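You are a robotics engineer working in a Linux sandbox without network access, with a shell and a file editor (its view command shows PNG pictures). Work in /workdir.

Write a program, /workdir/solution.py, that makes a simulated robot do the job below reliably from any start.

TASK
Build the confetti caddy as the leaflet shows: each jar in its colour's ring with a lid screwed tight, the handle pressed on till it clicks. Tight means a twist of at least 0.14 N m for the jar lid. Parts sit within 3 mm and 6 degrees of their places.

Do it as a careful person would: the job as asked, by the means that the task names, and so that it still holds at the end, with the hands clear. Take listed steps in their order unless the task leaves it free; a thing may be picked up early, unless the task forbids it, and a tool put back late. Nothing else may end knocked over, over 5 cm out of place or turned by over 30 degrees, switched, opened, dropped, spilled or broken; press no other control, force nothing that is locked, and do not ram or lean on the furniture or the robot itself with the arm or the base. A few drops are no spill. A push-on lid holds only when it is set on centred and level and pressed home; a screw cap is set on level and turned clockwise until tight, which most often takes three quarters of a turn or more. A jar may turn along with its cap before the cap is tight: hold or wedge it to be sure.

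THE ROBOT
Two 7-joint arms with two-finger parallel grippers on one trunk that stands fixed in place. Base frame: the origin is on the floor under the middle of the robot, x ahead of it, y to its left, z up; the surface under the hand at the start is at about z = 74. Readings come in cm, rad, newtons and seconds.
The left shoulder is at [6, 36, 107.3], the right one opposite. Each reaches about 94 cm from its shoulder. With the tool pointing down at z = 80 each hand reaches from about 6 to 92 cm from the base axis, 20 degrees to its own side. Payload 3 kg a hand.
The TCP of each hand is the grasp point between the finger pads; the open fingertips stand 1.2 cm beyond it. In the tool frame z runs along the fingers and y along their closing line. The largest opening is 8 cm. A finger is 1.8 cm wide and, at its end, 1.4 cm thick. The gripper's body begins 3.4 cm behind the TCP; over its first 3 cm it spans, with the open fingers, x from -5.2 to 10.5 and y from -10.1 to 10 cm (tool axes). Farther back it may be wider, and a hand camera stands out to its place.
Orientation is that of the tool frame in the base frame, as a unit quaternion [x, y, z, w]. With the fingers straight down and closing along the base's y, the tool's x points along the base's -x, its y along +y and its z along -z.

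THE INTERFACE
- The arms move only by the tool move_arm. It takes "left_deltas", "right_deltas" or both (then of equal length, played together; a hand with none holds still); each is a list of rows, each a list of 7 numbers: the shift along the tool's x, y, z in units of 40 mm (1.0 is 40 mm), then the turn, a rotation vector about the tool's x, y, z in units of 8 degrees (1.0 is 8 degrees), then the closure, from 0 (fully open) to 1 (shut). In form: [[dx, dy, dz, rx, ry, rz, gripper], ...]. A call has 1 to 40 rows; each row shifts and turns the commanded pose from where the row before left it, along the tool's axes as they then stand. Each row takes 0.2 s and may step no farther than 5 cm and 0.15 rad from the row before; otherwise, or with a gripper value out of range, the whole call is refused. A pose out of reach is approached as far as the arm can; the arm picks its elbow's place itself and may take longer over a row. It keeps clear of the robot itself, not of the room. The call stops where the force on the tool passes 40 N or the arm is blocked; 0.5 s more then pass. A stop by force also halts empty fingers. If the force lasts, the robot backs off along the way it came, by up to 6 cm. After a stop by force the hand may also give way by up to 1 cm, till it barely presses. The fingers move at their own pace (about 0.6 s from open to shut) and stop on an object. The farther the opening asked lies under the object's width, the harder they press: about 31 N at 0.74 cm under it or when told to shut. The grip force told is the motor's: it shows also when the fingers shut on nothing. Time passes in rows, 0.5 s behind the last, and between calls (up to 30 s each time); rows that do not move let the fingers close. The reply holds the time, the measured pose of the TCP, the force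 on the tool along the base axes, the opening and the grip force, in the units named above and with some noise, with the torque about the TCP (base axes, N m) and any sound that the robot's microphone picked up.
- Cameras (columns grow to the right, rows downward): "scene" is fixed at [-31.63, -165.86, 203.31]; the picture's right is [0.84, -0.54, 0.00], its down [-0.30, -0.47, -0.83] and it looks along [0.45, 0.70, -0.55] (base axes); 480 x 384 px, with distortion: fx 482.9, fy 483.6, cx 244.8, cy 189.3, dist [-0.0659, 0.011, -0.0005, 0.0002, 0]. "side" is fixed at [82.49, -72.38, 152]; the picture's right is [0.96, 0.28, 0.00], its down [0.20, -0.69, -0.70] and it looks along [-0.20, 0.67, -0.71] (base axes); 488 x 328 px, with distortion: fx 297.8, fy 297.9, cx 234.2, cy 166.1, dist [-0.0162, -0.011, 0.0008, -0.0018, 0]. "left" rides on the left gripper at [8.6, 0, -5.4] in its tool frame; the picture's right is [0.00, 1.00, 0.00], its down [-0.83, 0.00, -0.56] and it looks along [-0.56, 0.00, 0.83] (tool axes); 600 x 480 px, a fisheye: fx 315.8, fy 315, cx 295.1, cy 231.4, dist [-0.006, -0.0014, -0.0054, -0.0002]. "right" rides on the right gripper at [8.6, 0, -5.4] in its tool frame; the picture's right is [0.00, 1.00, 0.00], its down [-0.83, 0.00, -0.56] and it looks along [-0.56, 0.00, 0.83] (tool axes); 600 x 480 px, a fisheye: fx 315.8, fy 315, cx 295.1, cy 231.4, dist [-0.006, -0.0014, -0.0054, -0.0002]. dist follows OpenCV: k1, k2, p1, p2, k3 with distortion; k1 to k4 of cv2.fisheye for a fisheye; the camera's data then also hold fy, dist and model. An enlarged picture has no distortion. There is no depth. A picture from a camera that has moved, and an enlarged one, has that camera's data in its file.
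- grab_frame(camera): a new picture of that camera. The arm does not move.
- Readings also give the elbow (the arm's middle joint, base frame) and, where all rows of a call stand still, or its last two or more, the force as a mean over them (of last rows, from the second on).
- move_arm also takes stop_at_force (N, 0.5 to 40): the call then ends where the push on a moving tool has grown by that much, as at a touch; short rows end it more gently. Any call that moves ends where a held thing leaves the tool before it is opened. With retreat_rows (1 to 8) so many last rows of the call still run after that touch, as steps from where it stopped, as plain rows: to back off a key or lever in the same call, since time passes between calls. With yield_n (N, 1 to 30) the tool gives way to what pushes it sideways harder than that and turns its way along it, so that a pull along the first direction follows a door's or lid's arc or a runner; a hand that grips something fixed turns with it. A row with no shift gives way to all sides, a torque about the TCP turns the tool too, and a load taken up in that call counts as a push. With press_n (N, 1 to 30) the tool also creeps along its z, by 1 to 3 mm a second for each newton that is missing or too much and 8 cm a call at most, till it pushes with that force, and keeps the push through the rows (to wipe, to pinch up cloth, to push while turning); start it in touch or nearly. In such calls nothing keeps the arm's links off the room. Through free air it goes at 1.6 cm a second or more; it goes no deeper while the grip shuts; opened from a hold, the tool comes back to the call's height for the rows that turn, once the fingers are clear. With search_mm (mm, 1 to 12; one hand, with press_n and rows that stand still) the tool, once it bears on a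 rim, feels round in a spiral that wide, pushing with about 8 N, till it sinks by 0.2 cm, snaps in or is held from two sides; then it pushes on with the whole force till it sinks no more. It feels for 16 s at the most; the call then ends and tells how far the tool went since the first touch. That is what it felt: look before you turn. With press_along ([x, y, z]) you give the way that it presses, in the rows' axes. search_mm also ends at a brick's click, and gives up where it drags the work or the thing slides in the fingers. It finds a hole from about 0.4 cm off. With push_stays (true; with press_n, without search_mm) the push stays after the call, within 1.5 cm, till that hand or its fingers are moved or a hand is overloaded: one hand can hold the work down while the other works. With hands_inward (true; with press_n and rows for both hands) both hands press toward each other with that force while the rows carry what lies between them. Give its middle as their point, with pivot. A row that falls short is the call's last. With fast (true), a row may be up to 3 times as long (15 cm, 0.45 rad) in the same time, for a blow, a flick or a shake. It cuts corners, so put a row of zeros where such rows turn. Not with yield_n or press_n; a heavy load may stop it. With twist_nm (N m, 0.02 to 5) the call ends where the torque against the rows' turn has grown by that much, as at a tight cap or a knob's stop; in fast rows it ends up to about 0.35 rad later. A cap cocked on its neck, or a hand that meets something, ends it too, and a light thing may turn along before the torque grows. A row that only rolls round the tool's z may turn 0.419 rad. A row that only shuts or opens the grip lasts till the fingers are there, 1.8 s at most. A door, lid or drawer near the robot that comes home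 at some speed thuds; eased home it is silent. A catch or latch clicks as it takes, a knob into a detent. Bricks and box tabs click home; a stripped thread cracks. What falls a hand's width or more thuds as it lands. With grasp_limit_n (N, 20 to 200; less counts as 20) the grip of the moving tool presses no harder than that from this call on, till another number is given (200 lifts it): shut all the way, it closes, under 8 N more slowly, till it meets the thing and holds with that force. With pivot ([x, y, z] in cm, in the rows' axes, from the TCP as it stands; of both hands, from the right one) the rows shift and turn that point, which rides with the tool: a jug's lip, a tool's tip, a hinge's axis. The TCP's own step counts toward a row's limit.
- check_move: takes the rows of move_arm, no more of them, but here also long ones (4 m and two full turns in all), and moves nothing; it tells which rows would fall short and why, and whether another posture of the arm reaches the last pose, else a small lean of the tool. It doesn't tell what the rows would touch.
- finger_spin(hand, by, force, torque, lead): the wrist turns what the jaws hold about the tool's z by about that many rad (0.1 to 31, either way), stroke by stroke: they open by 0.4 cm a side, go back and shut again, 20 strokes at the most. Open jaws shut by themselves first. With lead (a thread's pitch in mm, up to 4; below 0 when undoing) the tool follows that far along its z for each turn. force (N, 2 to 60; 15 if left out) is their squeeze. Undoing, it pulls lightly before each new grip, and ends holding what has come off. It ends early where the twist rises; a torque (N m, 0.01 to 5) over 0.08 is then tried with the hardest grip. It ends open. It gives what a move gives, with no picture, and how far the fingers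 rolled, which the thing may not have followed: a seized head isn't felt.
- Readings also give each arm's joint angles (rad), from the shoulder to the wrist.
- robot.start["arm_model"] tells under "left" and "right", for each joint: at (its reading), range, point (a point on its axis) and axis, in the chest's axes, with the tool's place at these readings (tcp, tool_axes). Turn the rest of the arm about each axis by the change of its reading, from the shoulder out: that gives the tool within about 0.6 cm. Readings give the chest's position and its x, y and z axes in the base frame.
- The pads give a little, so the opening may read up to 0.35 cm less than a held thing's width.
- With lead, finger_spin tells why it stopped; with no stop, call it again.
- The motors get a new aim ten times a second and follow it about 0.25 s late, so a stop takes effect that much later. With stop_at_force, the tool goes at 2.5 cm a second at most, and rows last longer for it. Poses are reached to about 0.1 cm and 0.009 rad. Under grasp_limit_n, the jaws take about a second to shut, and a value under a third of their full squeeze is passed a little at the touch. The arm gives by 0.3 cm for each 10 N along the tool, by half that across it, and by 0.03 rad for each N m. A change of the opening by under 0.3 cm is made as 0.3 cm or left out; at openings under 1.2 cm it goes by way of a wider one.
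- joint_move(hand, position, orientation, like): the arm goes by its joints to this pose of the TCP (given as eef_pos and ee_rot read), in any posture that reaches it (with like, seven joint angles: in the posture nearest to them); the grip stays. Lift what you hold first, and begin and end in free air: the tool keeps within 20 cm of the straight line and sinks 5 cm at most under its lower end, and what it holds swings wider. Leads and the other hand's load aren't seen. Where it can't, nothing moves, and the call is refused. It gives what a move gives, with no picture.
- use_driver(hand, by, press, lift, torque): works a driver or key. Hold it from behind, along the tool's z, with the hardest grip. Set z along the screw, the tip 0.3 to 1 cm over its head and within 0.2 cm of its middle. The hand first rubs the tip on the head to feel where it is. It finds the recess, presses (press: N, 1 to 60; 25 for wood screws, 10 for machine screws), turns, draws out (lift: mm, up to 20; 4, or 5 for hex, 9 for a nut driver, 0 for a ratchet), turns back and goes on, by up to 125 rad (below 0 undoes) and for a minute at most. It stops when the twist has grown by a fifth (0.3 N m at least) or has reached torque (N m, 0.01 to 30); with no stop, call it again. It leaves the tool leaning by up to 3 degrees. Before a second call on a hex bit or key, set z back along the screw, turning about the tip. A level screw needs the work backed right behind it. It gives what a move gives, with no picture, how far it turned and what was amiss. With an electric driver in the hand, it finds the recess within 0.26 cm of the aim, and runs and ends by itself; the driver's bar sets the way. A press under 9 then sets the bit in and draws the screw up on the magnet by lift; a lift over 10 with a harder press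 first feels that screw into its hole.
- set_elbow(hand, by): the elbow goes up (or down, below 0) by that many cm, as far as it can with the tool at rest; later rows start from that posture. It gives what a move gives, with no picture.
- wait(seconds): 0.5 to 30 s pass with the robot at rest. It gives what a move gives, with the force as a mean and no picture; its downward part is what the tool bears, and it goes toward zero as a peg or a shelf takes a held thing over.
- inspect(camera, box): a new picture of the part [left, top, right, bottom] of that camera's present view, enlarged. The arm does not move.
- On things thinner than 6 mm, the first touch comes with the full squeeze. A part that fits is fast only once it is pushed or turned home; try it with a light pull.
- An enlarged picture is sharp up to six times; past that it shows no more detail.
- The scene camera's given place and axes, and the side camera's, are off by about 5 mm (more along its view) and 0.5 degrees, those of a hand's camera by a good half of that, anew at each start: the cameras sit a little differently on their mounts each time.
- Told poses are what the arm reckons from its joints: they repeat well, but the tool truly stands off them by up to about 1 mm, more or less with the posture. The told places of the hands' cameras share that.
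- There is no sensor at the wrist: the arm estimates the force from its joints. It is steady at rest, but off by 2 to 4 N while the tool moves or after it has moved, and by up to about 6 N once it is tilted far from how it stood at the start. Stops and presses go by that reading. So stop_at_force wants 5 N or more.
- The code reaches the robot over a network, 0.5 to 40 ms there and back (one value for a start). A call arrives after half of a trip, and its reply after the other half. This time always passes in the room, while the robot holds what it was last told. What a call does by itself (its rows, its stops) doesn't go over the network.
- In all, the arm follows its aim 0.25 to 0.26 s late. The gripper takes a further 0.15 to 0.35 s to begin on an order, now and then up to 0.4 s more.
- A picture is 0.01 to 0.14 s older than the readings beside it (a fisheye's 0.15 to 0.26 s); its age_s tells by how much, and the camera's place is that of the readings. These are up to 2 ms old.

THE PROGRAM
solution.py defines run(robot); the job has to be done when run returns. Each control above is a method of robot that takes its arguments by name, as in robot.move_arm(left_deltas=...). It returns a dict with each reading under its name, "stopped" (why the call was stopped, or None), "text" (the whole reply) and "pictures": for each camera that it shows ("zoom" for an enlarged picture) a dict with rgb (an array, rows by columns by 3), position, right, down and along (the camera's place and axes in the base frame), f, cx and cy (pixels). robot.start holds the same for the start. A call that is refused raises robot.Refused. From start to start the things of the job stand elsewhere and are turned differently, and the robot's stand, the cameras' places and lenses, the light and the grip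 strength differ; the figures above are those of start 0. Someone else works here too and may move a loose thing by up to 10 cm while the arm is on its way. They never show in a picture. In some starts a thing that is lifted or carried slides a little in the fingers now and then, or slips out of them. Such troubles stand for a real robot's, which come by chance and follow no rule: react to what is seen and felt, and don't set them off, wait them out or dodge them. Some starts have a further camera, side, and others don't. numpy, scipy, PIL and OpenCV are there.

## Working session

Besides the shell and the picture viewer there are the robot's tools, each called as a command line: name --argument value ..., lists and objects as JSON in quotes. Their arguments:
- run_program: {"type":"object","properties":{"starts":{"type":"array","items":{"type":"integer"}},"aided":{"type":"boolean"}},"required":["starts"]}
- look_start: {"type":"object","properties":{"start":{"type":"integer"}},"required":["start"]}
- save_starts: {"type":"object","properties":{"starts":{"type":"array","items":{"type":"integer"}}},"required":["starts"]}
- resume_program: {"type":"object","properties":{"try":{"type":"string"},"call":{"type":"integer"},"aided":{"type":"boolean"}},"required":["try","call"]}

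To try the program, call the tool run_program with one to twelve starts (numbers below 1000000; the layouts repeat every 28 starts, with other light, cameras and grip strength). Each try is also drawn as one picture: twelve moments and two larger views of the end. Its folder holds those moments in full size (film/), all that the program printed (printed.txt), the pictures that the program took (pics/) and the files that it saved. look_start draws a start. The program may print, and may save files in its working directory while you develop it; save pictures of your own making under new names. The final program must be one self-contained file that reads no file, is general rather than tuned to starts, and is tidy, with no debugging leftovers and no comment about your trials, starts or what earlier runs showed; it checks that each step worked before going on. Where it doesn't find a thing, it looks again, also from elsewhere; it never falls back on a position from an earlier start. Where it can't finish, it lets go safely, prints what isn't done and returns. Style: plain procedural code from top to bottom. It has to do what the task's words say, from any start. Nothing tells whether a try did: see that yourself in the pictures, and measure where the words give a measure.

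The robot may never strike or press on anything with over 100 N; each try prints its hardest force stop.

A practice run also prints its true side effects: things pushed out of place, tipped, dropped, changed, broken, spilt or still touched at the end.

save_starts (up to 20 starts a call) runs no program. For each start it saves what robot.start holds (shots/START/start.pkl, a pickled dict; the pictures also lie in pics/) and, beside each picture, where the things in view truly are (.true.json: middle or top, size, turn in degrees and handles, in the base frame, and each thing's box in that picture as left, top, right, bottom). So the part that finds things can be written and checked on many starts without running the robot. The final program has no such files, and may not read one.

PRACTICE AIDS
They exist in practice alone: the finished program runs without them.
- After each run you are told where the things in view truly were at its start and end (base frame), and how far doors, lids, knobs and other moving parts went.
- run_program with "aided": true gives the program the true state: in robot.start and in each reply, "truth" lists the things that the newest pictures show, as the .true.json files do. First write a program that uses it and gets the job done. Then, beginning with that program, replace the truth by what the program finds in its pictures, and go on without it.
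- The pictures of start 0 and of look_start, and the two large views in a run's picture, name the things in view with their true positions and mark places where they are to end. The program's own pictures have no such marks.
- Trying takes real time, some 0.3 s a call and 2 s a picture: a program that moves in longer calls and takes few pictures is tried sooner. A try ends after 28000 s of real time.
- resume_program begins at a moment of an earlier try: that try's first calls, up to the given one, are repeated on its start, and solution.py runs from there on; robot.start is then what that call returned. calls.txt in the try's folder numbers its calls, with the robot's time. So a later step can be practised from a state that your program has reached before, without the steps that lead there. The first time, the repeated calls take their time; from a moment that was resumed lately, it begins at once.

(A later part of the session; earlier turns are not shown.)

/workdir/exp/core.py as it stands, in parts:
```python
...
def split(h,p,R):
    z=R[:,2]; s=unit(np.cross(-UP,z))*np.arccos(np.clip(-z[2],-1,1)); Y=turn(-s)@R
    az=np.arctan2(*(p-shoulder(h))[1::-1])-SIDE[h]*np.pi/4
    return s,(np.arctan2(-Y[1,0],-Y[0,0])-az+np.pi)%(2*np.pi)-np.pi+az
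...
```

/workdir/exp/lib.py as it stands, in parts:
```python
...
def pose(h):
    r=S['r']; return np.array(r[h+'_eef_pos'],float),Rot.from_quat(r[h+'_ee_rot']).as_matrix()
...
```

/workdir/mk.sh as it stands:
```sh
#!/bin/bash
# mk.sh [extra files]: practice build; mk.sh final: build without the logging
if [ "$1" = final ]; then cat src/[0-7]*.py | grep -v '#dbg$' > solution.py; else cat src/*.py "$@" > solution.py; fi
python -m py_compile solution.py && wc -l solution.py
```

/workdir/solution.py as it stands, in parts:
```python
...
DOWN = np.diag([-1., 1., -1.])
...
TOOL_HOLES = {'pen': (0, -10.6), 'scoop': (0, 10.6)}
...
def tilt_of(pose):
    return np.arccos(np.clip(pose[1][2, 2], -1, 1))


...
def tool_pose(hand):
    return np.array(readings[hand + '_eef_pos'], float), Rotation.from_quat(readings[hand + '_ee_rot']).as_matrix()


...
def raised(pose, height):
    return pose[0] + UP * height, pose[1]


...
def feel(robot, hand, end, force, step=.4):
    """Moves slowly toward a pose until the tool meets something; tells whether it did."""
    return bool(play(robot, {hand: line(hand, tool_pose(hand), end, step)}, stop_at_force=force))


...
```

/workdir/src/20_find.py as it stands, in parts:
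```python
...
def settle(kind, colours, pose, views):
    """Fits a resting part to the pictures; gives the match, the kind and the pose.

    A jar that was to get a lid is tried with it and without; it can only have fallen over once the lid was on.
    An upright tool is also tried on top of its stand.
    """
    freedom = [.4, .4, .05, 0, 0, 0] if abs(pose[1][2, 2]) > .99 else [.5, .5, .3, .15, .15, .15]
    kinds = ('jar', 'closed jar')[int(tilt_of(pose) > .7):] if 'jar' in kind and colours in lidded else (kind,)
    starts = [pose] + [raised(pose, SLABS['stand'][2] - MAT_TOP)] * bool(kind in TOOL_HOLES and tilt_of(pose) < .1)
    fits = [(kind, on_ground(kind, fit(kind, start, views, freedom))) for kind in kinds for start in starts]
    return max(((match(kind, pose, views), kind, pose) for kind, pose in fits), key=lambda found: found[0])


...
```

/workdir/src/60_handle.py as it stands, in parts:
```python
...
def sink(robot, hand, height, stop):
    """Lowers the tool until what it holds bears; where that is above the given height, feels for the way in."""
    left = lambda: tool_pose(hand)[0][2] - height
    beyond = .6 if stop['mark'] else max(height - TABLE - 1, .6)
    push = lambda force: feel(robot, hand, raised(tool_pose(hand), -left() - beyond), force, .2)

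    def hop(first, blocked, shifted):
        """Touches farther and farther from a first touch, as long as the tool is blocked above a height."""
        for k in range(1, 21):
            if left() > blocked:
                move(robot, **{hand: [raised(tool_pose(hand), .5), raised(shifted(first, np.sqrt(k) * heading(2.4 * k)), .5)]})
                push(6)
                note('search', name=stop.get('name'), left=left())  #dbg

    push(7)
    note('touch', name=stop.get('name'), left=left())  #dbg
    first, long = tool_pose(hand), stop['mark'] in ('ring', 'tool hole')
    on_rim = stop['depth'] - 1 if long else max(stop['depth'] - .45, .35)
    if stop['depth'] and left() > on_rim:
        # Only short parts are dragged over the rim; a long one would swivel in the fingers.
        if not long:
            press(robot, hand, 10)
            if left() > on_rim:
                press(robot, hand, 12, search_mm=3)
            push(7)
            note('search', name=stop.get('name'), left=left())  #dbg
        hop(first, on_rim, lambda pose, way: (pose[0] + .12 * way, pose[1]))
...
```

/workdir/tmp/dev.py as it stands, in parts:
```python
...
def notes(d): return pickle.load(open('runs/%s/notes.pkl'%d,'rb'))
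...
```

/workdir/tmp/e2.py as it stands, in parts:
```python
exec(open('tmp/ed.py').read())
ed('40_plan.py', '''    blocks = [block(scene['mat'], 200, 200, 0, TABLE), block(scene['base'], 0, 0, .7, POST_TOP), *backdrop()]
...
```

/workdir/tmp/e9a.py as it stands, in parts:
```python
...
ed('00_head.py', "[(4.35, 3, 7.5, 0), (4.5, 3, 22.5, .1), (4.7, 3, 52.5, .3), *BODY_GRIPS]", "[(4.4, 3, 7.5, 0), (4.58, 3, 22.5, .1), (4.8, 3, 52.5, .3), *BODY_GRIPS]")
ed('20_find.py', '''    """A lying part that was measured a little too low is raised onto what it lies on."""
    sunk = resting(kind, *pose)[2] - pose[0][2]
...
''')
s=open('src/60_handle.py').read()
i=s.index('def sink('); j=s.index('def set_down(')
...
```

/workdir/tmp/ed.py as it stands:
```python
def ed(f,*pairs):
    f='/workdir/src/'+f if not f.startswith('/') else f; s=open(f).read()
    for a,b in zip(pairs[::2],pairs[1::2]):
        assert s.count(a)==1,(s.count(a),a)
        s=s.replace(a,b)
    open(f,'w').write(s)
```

```bash
cd /workdir && export OMP_NUM_THREADS=1 && python tmp/notes.py 039_start57 286 646 way,touch,search,trouble,hold,mark,caddy 2>&1 | cut -c1-150 | awk '/search/{s=s" "$NF; next} {if(s)print "   searches:"s; s=""; print}' | head -70
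```

```text
286 615s way blue jar right cost 20.4 30/178>9/0 to None arc 2 h-4.1
298 668s hold jar d[-0.05  0.2  -0.62] 4.9° q0.58 seen0.88 pic114 [0.09 0.28 0.43 0.58 0.58 0.57]
301 680s hold jar d[-0.11  0.21  0.04] 0.8° q0.69 seen0.89 pic115 [0.24 0.69 0.65 0.66 0.66 0.68]
303 685s touch None left -0.18
306 688s way blue jar left cost 5.8 52/-179>37/-104 to blue jar arc 4 h5.0
314 712s trouble text=the blue jar is not where it was
340 741s caddy plate d[ 0.01 -0.12  0.05] 0.0° q1.01 seen0.44 pic131
340 741s way blue jar left cost 14.5 11/171>7/0 to None arc 1 h-1.0
352 795s hold jar d[ 0.08 -0.03 -0.14] 1.8° q0.44 seen0.87 pic135 [0.26 0.39 0.44 0.52 0.51 0.5 ]
354 805s hold jar d[0. 0. 0.] 0.0° q0.42 seen0.87 pic136 [0.42 0.44 0.42 0.53 0.52 0.52]
356 810s touch None left -0.15
359 812s way blue jar left cost 5.7 52/-178>37/-104 to blue jar arc 4 h5.0
370 838s trouble text=the fingers missed the blue jar
402 873s caddy plate d[-0.07 -0.05  0.01] 0.0° q0.97 seen0.44 pic152
402 873s way blue jar left cost 13.3 0/1>0/135 to None arc 1 h1.5
415 923s hold jar d[ 0.02 -0.01 -0.11] 0.6° q0.84 seen0.84 pic156 [0.62 0.84 0.81 0.82 0.83 0.71]
419 935s hold jar d[0. 0. 0.] 0.0° q0.76 seen0.85 pic157 [0.76 0.89 0.87 0.86 0.88 0.87]
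421 939s touch None left -0.10
424 942s way blue jar right cost 5.0 52/135>37/120 to blue jar arc 5 h5.0
437 979s hold jar d[ 0.05 -0.03 -0.09] 0.5° q0.58 seen0.97 pic162 [0.51 0.58 0.58 0.64 0.56 0.58]
439 987s hold jar d[-0.01 -0.01 -0.19] 0.3° q0.69 seen0.95 pic163 [0.41 0.68 0.68 0.69 0.67]
440 987s caddy plate d[ 0.21  0.11 -0.08] 0.0° q0.54 seen0.24 pic164
440 987s mark ring d[-0.05 -0.06 -0.  ] 0.0° q0.95 seen0.60 pic164
442 997s touch blue jar left -0.05
445 999s way lid left cost 0.8 0/0>0/0 to pink lid arc 20 h0.8
457 1023s hold lid d[-0.02 -0.02 -0.11] 0.4° q0.79 seen0.75 pic169 [0.39 0.79 0.75 0.8  0.75 0.75]
459 1027s hold lid d[0. 0. 0.] 0.0° q0.52 seen0.75 pic170 [0.52 0.58 0.62 0.58 0.6  0.55]
460 1027s caddy plate d[-0.06 -0.13  0.01] 0.0° q0.84 seen0.34 pic171
460 1027s mark jar d[-0.03 -0.06 -0.  ] 0.0° q0.69 seen0.95 pic171
462 1032s touch pink lid left 0.12
465 1043s hold closed jar d[ 0.12 -0.05  0.01] 2.0° q0.69 seen0.91 pic172 [0.5  0.69 0.66 0.66]
468 1053s hold closed jar d[0. 0. 0.] 0.0° q0.65 seen0.91 pic173 [0.65 0.65 0.66 0.65 0.63]
489 1112s hold closed jar d[-0.13 -0.01 -0.03] 0.2° q0.69 seen0.90 pic177 [0.47 0.68 0.69 0.67 0.63 0.59]
491 1116s hold closed jar d[0. 0. 0.] 0.0° q0.59 seen0.90 pic178 [0.59 0.65 0.66 0.61 0.61 0.57]
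492 1116s caddy plate d[-0.1   0.05  0.01] 0.0° q0.96 seen0.45 pic179
492 1116s mark ring d[-0.06  0.07  0.  ] 0.0° q1.00 seen0.65 pic179
494 1125s touch pink jar left 0.07
497 1127s way lid right cost 0.8 0/0>0/-29 to blue lid arc 20 h0.8
509 1148s hold lid d[-0.04  0.04 -0.07] 0.2° q0.60 seen0.69 pic184 [0.29 0.6  0.63 0.62 0.6  0.49]
511 1157s hold lid d[0. 0. 0.] 0.0° q0.58 seen0.73 pic185 [0.58 0.63 0.63 0.66 0.66 0.65]
512 1157s caddy plate d[0.12 0.19 0.  ] 0.0° q0.89 seen0.38 pic186
512 1157s mark jar d[ 0.06  0.03 -0.  ] 0.0° q0.70 seen1.00 pic186
514 1161s touch blue lid left 0.79
   searches: 0.74 0.79 0.77 0.74 0.81 0.66 0.79 0.77 0.79 0.79 0.79 0.81 0.79 0.70 0.79 0.79 0.76 0.79 0.79 0.79 0.77
557 1246s trouble text=the lid did not go home
561 1249s hold lid d[ 0.01  0.06 -0.04] 1.0° q0.64 seen0.72 pic187 [0.53 0.64 0.59 0.67 0.61 0.6 ]
565 1261s hold lid d[0. 0. 0.] 0.0° q0.59 seen0.70 pic188 [0.59 0.64 0.66 0.65 0.62 0.6 ]
567 1267s touch None left -0.08
593 1289s caddy plate d[-0.13 -0.05  0.05] 0.0° q1.03 seen0.33 pic201
593 1289s way lid right cost 0.8 0/0>0/-29 to blue lid arc 20 h0.8
605 1330s hold lid d[-0.05  0.04 -0.11] 0.1° q0.68 seen0.67 pic205 [0.16 0.68 0.71 0.7  0.68 0.73]
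607 1339s hold lid d[0.04 0.09 0.03] 4.2° q0.76 seen0.70 pic206 [0.53 0.59 0.66 0.76 0.73 0.59]
608 1339s caddy plate d[ 0.24  0.14 -0.05] 0.0° q0.89 seen0.39 pic207
608 1339s mark jar d[0.03 0.06 0.  ] 0.0° q0.69 seen1.00 pic207
610 1343s touch blue lid left 0.80
   searches: 0.16
615 1357s hold closed jar d[-0.05  0.4  -0.02] 4.7° q0.68 seen0.82 pic208 [0.25 0.36 0.68 0.58]
617 1362s hold closed jar d[0. 0. 0.] 0.0° q0.55 seen0.83 pic209 [0.55 0.63 0.63 0.6  0.64]
638 1428s hold closed jar d[-0.06  0.04 -0.12] 0.5° q0.74 seen0.83 pic213 [0.59 0.74 0.71 0.63 0.64 0.6 ]
640 1432s hold closed jar d[0. 0. 0.] 0.0° q0.72 seen0.84 pic214 [0.72 0.72 0.72 0.74 0.72 0.6 ]
641 1432s caddy plate d[-0.2  -0.04 -0.02] 0.0° q0.97 seen0.40 pic215
641 1432s mark ring d[-0.01 -0.01 -0.  ] 0.0° q0.98 seen0.48 pic215
643 1442s touch blue jar left 0.06
646 1444s way lid right cost 2.3 7/0>7/-29 to green lid arc 21 h0.7
```

```bash
cd /workdir && export OMP_NUM_THREADS=1 && python tmp/notes.py 039_start63 436 800 way,touch,trouble,push 2>&1 | cut -c1-150 | head -40; cat > tmp/t3.py <<'E'
import pickle,glob,numpy as np,collections
res=collections.defaultdict(list)
for d in sorted(glob.glob('runs/039_*/notes.pkl')):
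    N=pickle.load(open(d,'rb')); seq=None
    for n in N:
        if n['tag']=='touch':
            seq=[round(n['left'],2)]; res[(n['name'] or 'rest').split()[-1] if not (n['name'] or '').startswith('pillar') else 'pillar'].append((d.split('/')[1][:3]+'_'+d.split('start')[1].split('/')[0],n['call'],n['name'],seq))
        if n['tag']=='search': seq.append(round(n['left'],2))
        if n['tag']=='survey' and '63' in d: print(n['call'],[(p['pose'][0].round(1).tolist(),round(float(p['pose'][1][2,2]),2)) for p in n['parts'] if p['kind']=='lid'])
for k,v in res.items():
    print(k,len(v),'searches',collections.Counter(len(s[3])-1 for s in v))
    for s in v:
        if len(s[3])>2 or abs(s[3][-1])>.5: print('    ',s[:3],[float(x) for x in s[3][:12]])
E
python tmp/t3.py | cut -c1-260
```

```text
436 871s trouble text=the left arm did not get to its aim: stopped in row 13 (left hand): the held thing left the tool; the commanded pose is now the
462 894s way lid right cost 15.6 41/-175>30/0 to None arc 3 h1.1
474 947s trouble text=the lid did not come along
500 975s way lid right cost 23.0 45/180>0/0 to None arc 3 h1.0
508 1021s trouble text=the lid is not where it was
534 1049s way lid right cost 15.7 40/169>30/0 to None arc 3 h1.1
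551 1118s touch None left -0.34
554 1120s way lid right cost 0.8 0/0>0/0 to white lid arc 20 h0.8
571 1151s touch white lid left 0.12
602 1244s touch white jar left 0.01
605 1246s way lid right cost 2.3 7/0>7/29 to gold lid arc 21 h0.7
622 1278s touch gold lid left 0.18
653 1370s touch gold jar left 0.01
656 1372s way lid right cost 2.4 22/-1>22/-30 to silver lid arc 20 h0.9
666 1386s trouble text=the fingers missed the lid
693 1411s way lid left cost 0.2 0/0>0/0 to None arc 7 h0.8
709 1465s touch None left -0.02
741 1525s touch None left 0.21
744 1528s trouble text=no part for the silver lid is in sight and in reach
770 1553s way lid left cost 0.8 0/0>0/29 to silver lid arc 21 h0.8
787 1601s touch silver lid left 0.11
47 [([54.5, -26.7, 75.5], 1.0), ([59.4, -20.8, 75.5], 1.0), ([53.5, -32.0, 75.5], 1.0), ([63.6, -31.2, 75.5], 1.0), ([46.8, -20.0, 74.7], 1.0), ([47.1, -13.5, 74.7], 1.0)]
462 [([53.6, -32.0, 75.5], 1.0), ([63.7, -31.2, 75.5], 1.0), ([61.4, 1.4, 76.2], 0.89)]
500 [([53.6, -31.9, 75.5], 1.0), ([63.7, -31.1, 75.5], 1.0), ([61.4, 2.0, 75.5], 1.0)]
534 [([53.6, -32.0, 75.5], 1.0), ([63.7, -31.2, 75.5], 1.0), ([61.4, 2.0, 76.2], 0.9)]
693 [([54.1, 13.4, 75.5], -1.0)]
770 [([54.1, 1.4, 75.5], 1.0)]
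860 []
984 []
rest 29 searches Counter({0: 29})
pillar 32 searches Counter({0: 26, 1: 6})
plate 8 searches Counter({0: 8})
jar 96 searches Counter({0: 96})
lid 49 searches Counter({0: 39, 1: 9, 21: 1})
     ('039_57', 514, 'blue lid') [0.79, 0.74, 0.79, 0.77, 0.74, 0.81, 0.66, 0.79, 0.77, 0.79, 0.79, 0.79]
scoop 8 searches Counter({0: 8})
pen 8 searches Counter({0: 6, 6: 1, 2: 1})
     ('039_57', 887, 'pen') [1.07, 1.07, 1.05, 1.1, 1.07, 1.06, 0.1]
     ('039_76', 719, 'pen') [0.96, 0.93, -0.03]
handle 8 searches Counter({1: 4, 0: 4})
```

```bash
cd /workdir && export OMP_NUM_THREADS=1 && cat > tmp/t3.py <<'E'
import pickle,glob,numpy as np,collections
np.set_printoptions(precision=2,suppress=True,linewidth=200)
st=collections.defaultdict(lambda:[0,0])
for d in sorted(glob.glob('runs/03[689]_*/notes.pkl')):
    N=pickle.load(open(d,'rb'))
    for i,n in enumerate(N):
        if n['tag']=='way': w=n['way']
        if n['tag']=='touch' and (n['name'] or '').endswith('lid'):
            k=n['name'],w['hand']; st[k][1]+=1
            if n['left']>.35:
                st[k][0]+=1; h=w['hand']; p0,R0=N[i-1]['tools'][h]; aim=N[i-1]['ends'][h][0]
                j=i+1
                while N[j]['tag'] in('move','search'): j+=1
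                S=[m for m in range(i,j) if N[m]['tag']=='search']; p1=N[S[-1]-1]['tools'][h][0]
                print(d.split('/')[1],k,'n',len(S),'left %.2f>%.2f'%(n['left'],N[S[-1]]['left']),'touch-aim',(p0-aim)[:2],'end-aim',(p1-aim)[:2],'in tool',((p1-aim)*[1,1,0]@R0)[:2],'x %.0f'%p0[0], '%.0fs'%(N[S[-1]]['time']-n['time']))
print(dict(st))
E
python tmp/t3.py | cut -c1-420
```

```text
036_start32 ('silver lid', 'right') n 1 left 0.80>0.13 touch-aim [0.   0.04] end-aim [0.12 0.05] in tool [0.13 0.02] x 76 4s
036_start34 ('white lid', 'right') n 1 left 0.69>0.10 touch-aim [0.08 0.03] end-aim [0.17 0.07] in tool [0.17 0.07] x 66 4s
036_start34 ('gold lid', 'right') n 1 left 0.79>0.11 touch-aim [0.04 0.08] end-aim [0.06 0.1 ] in tool [ 0.11 -0.03] x 66 4s
036_start34 ('silver lid', 'right') n 1 left 0.69>0.05 touch-aim [0.08 0.12] end-aim [0.09 0.02] in tool [ 0.08 -0.04] x 66 4s
036_start45 ('green lid', 'right') n 1 left 0.79>0.12 touch-aim [0.07 0.01] end-aim [ 0.06 -0.05] in tool [0.03 0.07] x 77 4s
036_start45 ('silver lid', 'right') n 1 left 0.83>0.20 touch-aim [0.01 0.03] end-aim [0.02 0.14] in tool [ 0.09 -0.11] x 71 4s
036_start46 ('pink lid', 'left') n 1 left 0.75>-0.28 touch-aim [ 0.09 -0.04] end-aim [ 0.06 -0.11] in tool [ 0.09 -0.09] x 72 4s
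036_start46 ('silver lid', 'right') n 1 left 0.71>0.14 touch-aim [ 0.02 -0.04] end-aim [0.1  0.05] in tool [0.11 0.01] x 66 3s
036_start47 ('green lid', 'right') n 1 left 0.74>0.13 touch-aim [0.08 0.02] end-aim [0.05 0.09] in tool [ 0.09 -0.05] x 77 4s
036_start47 ('gold lid', 'right') n 1 left 0.53>0.00 touch-aim [ 0.06 -0.01] end-aim [0.08 0.1 ] in tool [ 0.13 -0.01] x 70 4s
036_start49 ('pink lid', 'left') n 1 left 0.78>0.20 touch-aim [ 0.05 -0.12] end-aim [ 0.11 -0.02] in tool [-0.01 -0.11] x 67 4s
036_start49 ('green lid', 'left') n 1 left 0.73>0.11 touch-aim [ 0.06 -0.07] end-aim [0.06 0.01] in tool [-0.03 -0.06] x 67 4s
036_start49 ('silver lid', 'left') n 1 left 0.78>0.13 touch-aim [0.06 0.01] end-aim [ 0.14 -0.01] in tool [ 0.01 -0.14] x 61 4s
036_start51 ('blue lid', 'right') n 1 left 0.54>-0.03 touch-aim [0.04 0.03] end-aim [0.12 0.02] in tool [0.11 0.04] x 62 4s
036_start51 ('green lid', 'right') n 3 left 0.74>0.15 touch-aim [ 0.01 -0.02] end-aim [ 0.59 -0.18] in tool [0.6  0.02] x 62 44s
038_start58 ('gold lid', 'right') n 1 left 0.87>0.17 touch-aim [0.04 0.  ] end-aim [0.11 0.  ] in tool [0.09 0.06] x 75 4s
038_start58 ('silver lid', 'right') n 1 left 1.02>0.26 touch-aim [-0.05  0.1 ] end-aim [0.04 0.07] in tool [ 0.07 -0.04] x 75 4s
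038_start59 ('gold lid', 'right') n 1 left 0.73>0.12 touch-aim [ 0.09 -0.02] end-aim [0.08 0.03] in tool [0.08 0.03] x 60 4s
038_start67 ('blue lid', 'right') n 1 left 0.86>0.14 touch-aim [0.13 0.01] end-aim [ 0.33 -0.05] in tool [0.26 0.21] x 67 6s
038_start67 ('gold lid', 'right') n 1 left 0.77>0.12 touch-aim [ 0.06 -0.02] end-aim [ 0.07 -0.05] in tool [0.01 0.08] x 61 3s
038_start68 ('white lid', 'right') n 1 left 0.52>0.04 touch-aim [ 0.08 -0.02] end-aim [ 0.12 -0.02] in tool [0.07 0.1 ] x 65 4s
038_start68 ('gold lid', 'right') n 1 left 0.65>0.10 touch-aim [0.04 0.02] end-aim [ 0.07 -0.04] in tool [0.07 0.04] x 65 4s
038_start81 ('blue lid', 'right') n 1 left 0.64>-0.07 touch-aim [0.05 0.11] end-aim [-0.04 -0.09] in tool [-0.09  0.03] x 68 20s
038_start81 ('white lid', 'right') n 1 left 0.89>0.23 touch-aim [-0.01  0.07] end-aim [-0.06  0.1 ] in tool [ 0.03 -0.11] x 61 4s
038_start82 ('pink lid', 'left') n 1 left 0.53>0.02 touch-aim [0.06 0.03] end-aim [0.11 0.  ] in tool [-0.03 -0.11] x 72 3s
038_start83 ('silver lid', 'right') n 1 left 0.82>0.16 touch-aim [0.09 0.02] end-aim [0.11 0.02] in tool [0.09 0.06] x 70 3s
038_start84 ('blue lid', 'right') n 4 left 0.77>0.71 touch-aim [ 0.04 -0.06] end-aim [ 0.88 -0.16] in tool [ 0.39 -0.81] x 77 81s
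038_start84 ('blue lid', 'left') n 2 left 0.85>0.13 touch-aim [ 0.01 -0.06] end-aim [-0.15 -0.29] in tool [ 0.32 -0.02] x 77 24s
038_start84 ('green lid', 'right') n 1 left 0.62>0.09 touch-aim [ 0.03 -0.05] end-aim [ 0.11 -0.02] in tool [0.09 0.07] x 77 4s
038_start84 ('silver lid', 'right') n 1 left 0.65>0.07 touch-aim [ 0.09 -0.07] end-aim [0.11 0.02] in tool [0.11 0.04] x 71 4s
039_start57 ('blue lid', 'right') n 21 left 0.79>0.77 touch-aim [0.1  0.09] end-aim [-0.25 -0.34] in tool [-0.39  0.17] x 72 85s
039_start57 ('blue lid', 'right') n 1 left 0.80>0.16 touch-aim [0.13 0.05] end-aim [0.12 0.12] in tool [ 0.16 -0.04] x 72 3s
039_start57 ('green lid', 'right') n 1 left 0.72>0.11 touch-aim [ 0.08 -0.1 ] end-aim [ 0.06 -0.03] in tool [0.04 0.06] x 73 4s
039_start63 ('blue lid', 'left') n 1 left 0.94>0.17 touch-aim [ 0.03 -0.06] end-aim [ 0.01 -0.09] in tool [ 0.08 -0.03] x 72 6s
039_start63 ('green lid', 'right') n 1 left 0.65>-0.21 touch-aim [0.06 0.06] end-aim [0.15 0.14] in tool [ 0.2  -0.05] x 72 4s
039_start66 ('gold lid', 'right') n 1 left 0.56>0.04 touch-aim [0.02 0.1 ] end-aim [0.12 0.09] in tool [0.15 0.02] x 56 4s
039_start70 ('pink lid', 'right') n 1 left 0.79>0.13 touch-aim [0.09 0.05] end-aim [0.09 0.03] in tool [0.08 0.04] x 67 4s
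039_start70 ('gold lid', 'right') n 1 left 0.49>-0.01 touch-aim [ 0.13 -0.03] end-aim [0.15 0.05] in tool [0.14 0.07] x 60 4s
039_start70 ('silver lid', 'right') n 1 left 0.57>0.07 touch-aim [0.03 0.04] end-aim [0.12 0.12] in tool [ 0.16 -0.04] x 60 4s
039_start80 ('white lid', 'left') n 1 left 0.87>0.18 touch-aim [0.06 0.  ] end-aim [ 0.11 -0.1 ] in tool [ 0.07 -0.13] x 61 4s
{('pink lid', 'right'): [1, 5], ('blue lid', 'right'): [6, 18], ('green lid', 'right'): [6, 20], ('white lid', 'right'): [3, 15], ('gold lid', 'right'): [8, 22], ('silver lid', 'right'): [8, 18], ('pink lid', 'left'): [3, 18], ('white lid', 'left'): [1, 8], ('green lid', 'left'): [1, 4], ('silver lid', 'left'): [1, 5], ('blue lid', 'left'): [2, 7], ('gold lid', 'left'): [0, 1]}
```

```bash
cd /workdir && export OMP_NUM_THREADS=1 && cat > tmp/t3.py <<'E'
import pickle,glob,numpy as np,re
np.set_printoptions(precision=2,suppress=True,linewidth=200)
for d,lo,hi in ('039_start57',286,437),('039_start66',235,330),('039_start80',225,330),('038_start59',225,300):
    N=pickle.load(open('runs/%s/notes.pkl'%d,'rb')); print(d); on=False
    for n in N:
        if n['tag']=='way': on=n['name']=='blue jar'
        if not on or not lo<=n['call']<=hi: continue
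        if n['tag']=='way': w=n['way']; print(' ',n['call'],'way',w['hand'],w['stop']['pose'][0],w['stop']['pose'][1][:,2])
        if n['tag']=='refit' and n['pose'][1][2,2]<.8: print(' ',n['call'],'%ds'%n['time'],'refit',n['pose'][0],n['pose'][1][:,2],'q%.2f'%n['quality'])
        if n['tag']=='survey': print(' ',n['call'],'%ds'%n['time'],'survey',[(p['pose'][0],p['pose'][1][:,2]) for p in n['parts'] if p['name']=='blue jar'])
        if n['tag']=='trouble': print(' ',n['text'])
E
python tmp/t3.py | cut -c1-200
```

```text
039_start57
  286 way right [ 53.39 -20.46  76.7 ] [-1.  0.  0.]
  291 656s refit [ 87.87 -21.72  77.57] [ 0.91 -0.    0.42] q0.59
  293 657s refit [ 87.9  -21.73  77.61] [ 0.9  -0.    0.43] q0.56
  306 688s refit [ 53.47 -19.97  76.7 ] [-1.   -0.01  0.  ] q0.75
  306 way left [72.2  -4.35 80.79] [0. 0. 1.]
  312 710s refit [ 53.82 -20.06  76.7 ] [-1.   -0.01  0.  ] q0.57
  314 712s refit [ 53.81 -20.07  76.7 ] [-1.   -0.01  0.  ] q0.26
  the blue jar is not where it was
  340 741s survey [(array([ 59.61, -23.46,  76.41]), array([ 0.99, -0.14,  0.07]))]
  340 way left [ 53.35 -12.56  76.7 ] [-1.  0.  0.]
  345 784s refit [ 59.69 -23.45  76.7 ] [ 0.99 -0.15  0.  ] q0.48
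  347 786s refit [ 59.69 -23.46  76.7 ] [ 0.99 -0.14  0.  ] q0.47
  359 812s refit [ 53.35 -12.81  76.7 ] [-1.   -0.02  0.  ] q0.46
  359 way left [72.21 -4.47 80.84] [0. 0. 1.]
  364 830s refit [ 53.72 -12.75  76.7 ] [-1.   -0.02  0.  ] q0.42
  366 832s refit [ 53.69 -12.75  76.7 ] [-1.   -0.02 -0.  ] q0.43
  the fingers missed the blue jar
  402 873s survey [(array([ 53.45, -12.58,  76.7 ]), array([ 1.  ,  0.03, -0.  ]))]
  402 way left [ 53.28 -20.58  76.7 ] [-0.71  0.71  0.  ]
  408 912s refit [ 53.37 -12.56  76.7 ] [1.   0.04 0.  ] q0.84
  410 914s refit [ 53.39 -12.56  76.7 ] [1.   0.04 0.  ] q0.85
  424 942s refit [ 53.81 -20.04  76.7 ] [-0.71  0.71  0.  ] q0.83
  424 way right [72.14 -4.53 80.85] [0. 0. 1.]
  430 968s refit [ 53.85 -19.95  76.7 ] [-0.71  0.71 -0.  ] q0.50
  432 970s refit [ 53.86 -19.96  76.7 ] [-0.71  0.71 -0.  ] q0.49
039_start66
  242 way right [43.45 -7.44 76.7 ] [-0.71 -0.71 -0.  ]
  246 576s refit [ 76.09 -21.37  76.5 ] [ 0.99 -0.1   0.14] q0.68
  248 577s refit [ 76.1  -21.39  76.51] [ 0.98 -0.1   0.14] q0.70
  260 604s refit [43.01 -7.16 76.7 ] [-0.74 -0.68  0.  ] q0.09
  the blue jar did not stay where it was put
  286 627s survey [(array([42.06, -6.2 , 76.73]), array([-0.7 , -0.71,  0.01]))]
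  286 way left [62.33  0.58 81.09] [0. 0. 1.]
  291 670s refit [42.08 -6.07 76.72] [-0.71 -0.71 -0.  ] q0.52
  293 672s refit [42.09 -6.08 76.74] [-0.71 -0.71  0.  ] q0.55
039_start80
  260 way right [ 52.99 -14.43  76.7 ] [-0.71  0.71  0.  ]
  264 611s refit [ 81.24 -15.03  76.56] [0.99 0.01 0.15] q0.74
  266 613s refit [ 81.23 -15.02  76.55] [0.99 0.01 0.15] q0.72
  278 637s refit [ 53.15 -14.54  76.7 ] [-0.7   0.72 -0.  ] q0.78
  278 way right [67.36  5.59 81.02] [0. 0. 1.]
  283 649s refit [ 53.08 -14.44  76.71] [-0.7   0.71 -0.  ] q0.68
  285 650s refit [ 53.08 -14.46  76.7 ] [-0.7   0.71 -0.  ] q0.68
038_start59
  243 way right [48.2   2.59 76.7 ] [-1.  0.  0.]
  247 567s refit [81.52 -4.98 78.15] [0.8  0.03 0.6 ] q0.67
  249 568s refit [81.5  -4.97 78.16] [0.8  0.03 0.6 ] q0.70
  262 599s refit [48.12  2.97 76.7 ] [-1. -0.  0.] q0.63
  262 way right [67.16 10.44 80.96] [0. 0. 1.]
  267 616s refit [48.09  3.05 76.7 ] [-1.  0.  0.] q0.57
  269 618s refit [48.09  3.06 76.7 ] [-1.  0. -0.] q0.58
```

```bash
cd /workdir && export OMP_NUM_THREADS=1 && diff -r src tmp/src_039; find runs -name '*.png' -path '*pics*' | wc -l; cat > tmp/e1.py <<'E'
exec(open('tmp/ed.py').read())
ed('20_find.py',
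"    An upright tool is also tried on top of its stand.\n","    An upright tool is also tried on top of its stand, and a lying part end for end.\n",
"""bool(kind in TOOL_HOLES and tilt_of(pose) < .1)
""","""bool(kind in TOOL_HOLES and tilt_of(pose) < .1)
    starts += [(pose[0], pose[1] @ DOWN)] * bool(kind not in ('lid', 'pillar') and abs(pose[1][2, 2]) < .25)
""")
ed('60_handle.py',
"""    push = lambda force: feel(robot, hand, raised(tool_pose(hand), -left() - beyond), force, .2)
""","""    push = lambda force: feel(robot, hand, raised(tool_pose(hand), -left() - beyond), force, .2)
    long = stop['mark'] in ('ring', 'tool hole')
""",
"                push(6)\n","                push(6 if long else 10)\n",
"    first, long = tool_pose(hand), stop['mark'] in ('ring', 'tool hole')\n    on_rim = stop['depth'] - 1 if long else max(stop['depth'] - .45, .35)\n",
"    first, on_rim = tool_pose(hand), stop['depth'] - 1 if long else max(stop['depth'] - .45, .35)\n")
E
python tmp/e1.py; diff -r src tmp/src_039; ./mk.sh final; grep -nE 'note\(|LOG|dbg|pickle|open\(|log_move' solution.py; python -c "import solution; print(solution.run)"; rm -rf tmp/src_040; cp -r src tmp/src_040; cp solution.py tmp/final_040.py
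```

```text
0
diff -r src/20_find.py tmp/src_039/20_find.py
138c138
<     An upright tool is also tried on top of its stand, and a lying part end for end.
---
>     An upright tool is also tried on top of its stand.
143d142
<     starts += [(pose[0], pose[1] @ DOWN)] * bool(kind not in ('lid', 'pillar') and abs(pose[1][2, 2]) < .25)
diff -r src/60_handle.py tmp/src_039/60_handle.py
155d154
<     long = stop['mark'] in ('ring', 'tool hole')
162c161
<                 push(6 if long else 10)
---
>                 push(6)
167c166,167
<     first, on_rim = tool_pose(hand), stop['depth'] - 1 if long else max(stop['depth'] - .45, .35)
---
>     first, long = tool_pose(hand), stop['mark'] in ('ring', 'tool hole')
>     on_rim = stop['depth'] - 1 if long else max(stop['depth'] - .45, .35)
1832 solution.py
<function run at 0x7f265b65ede0>
```

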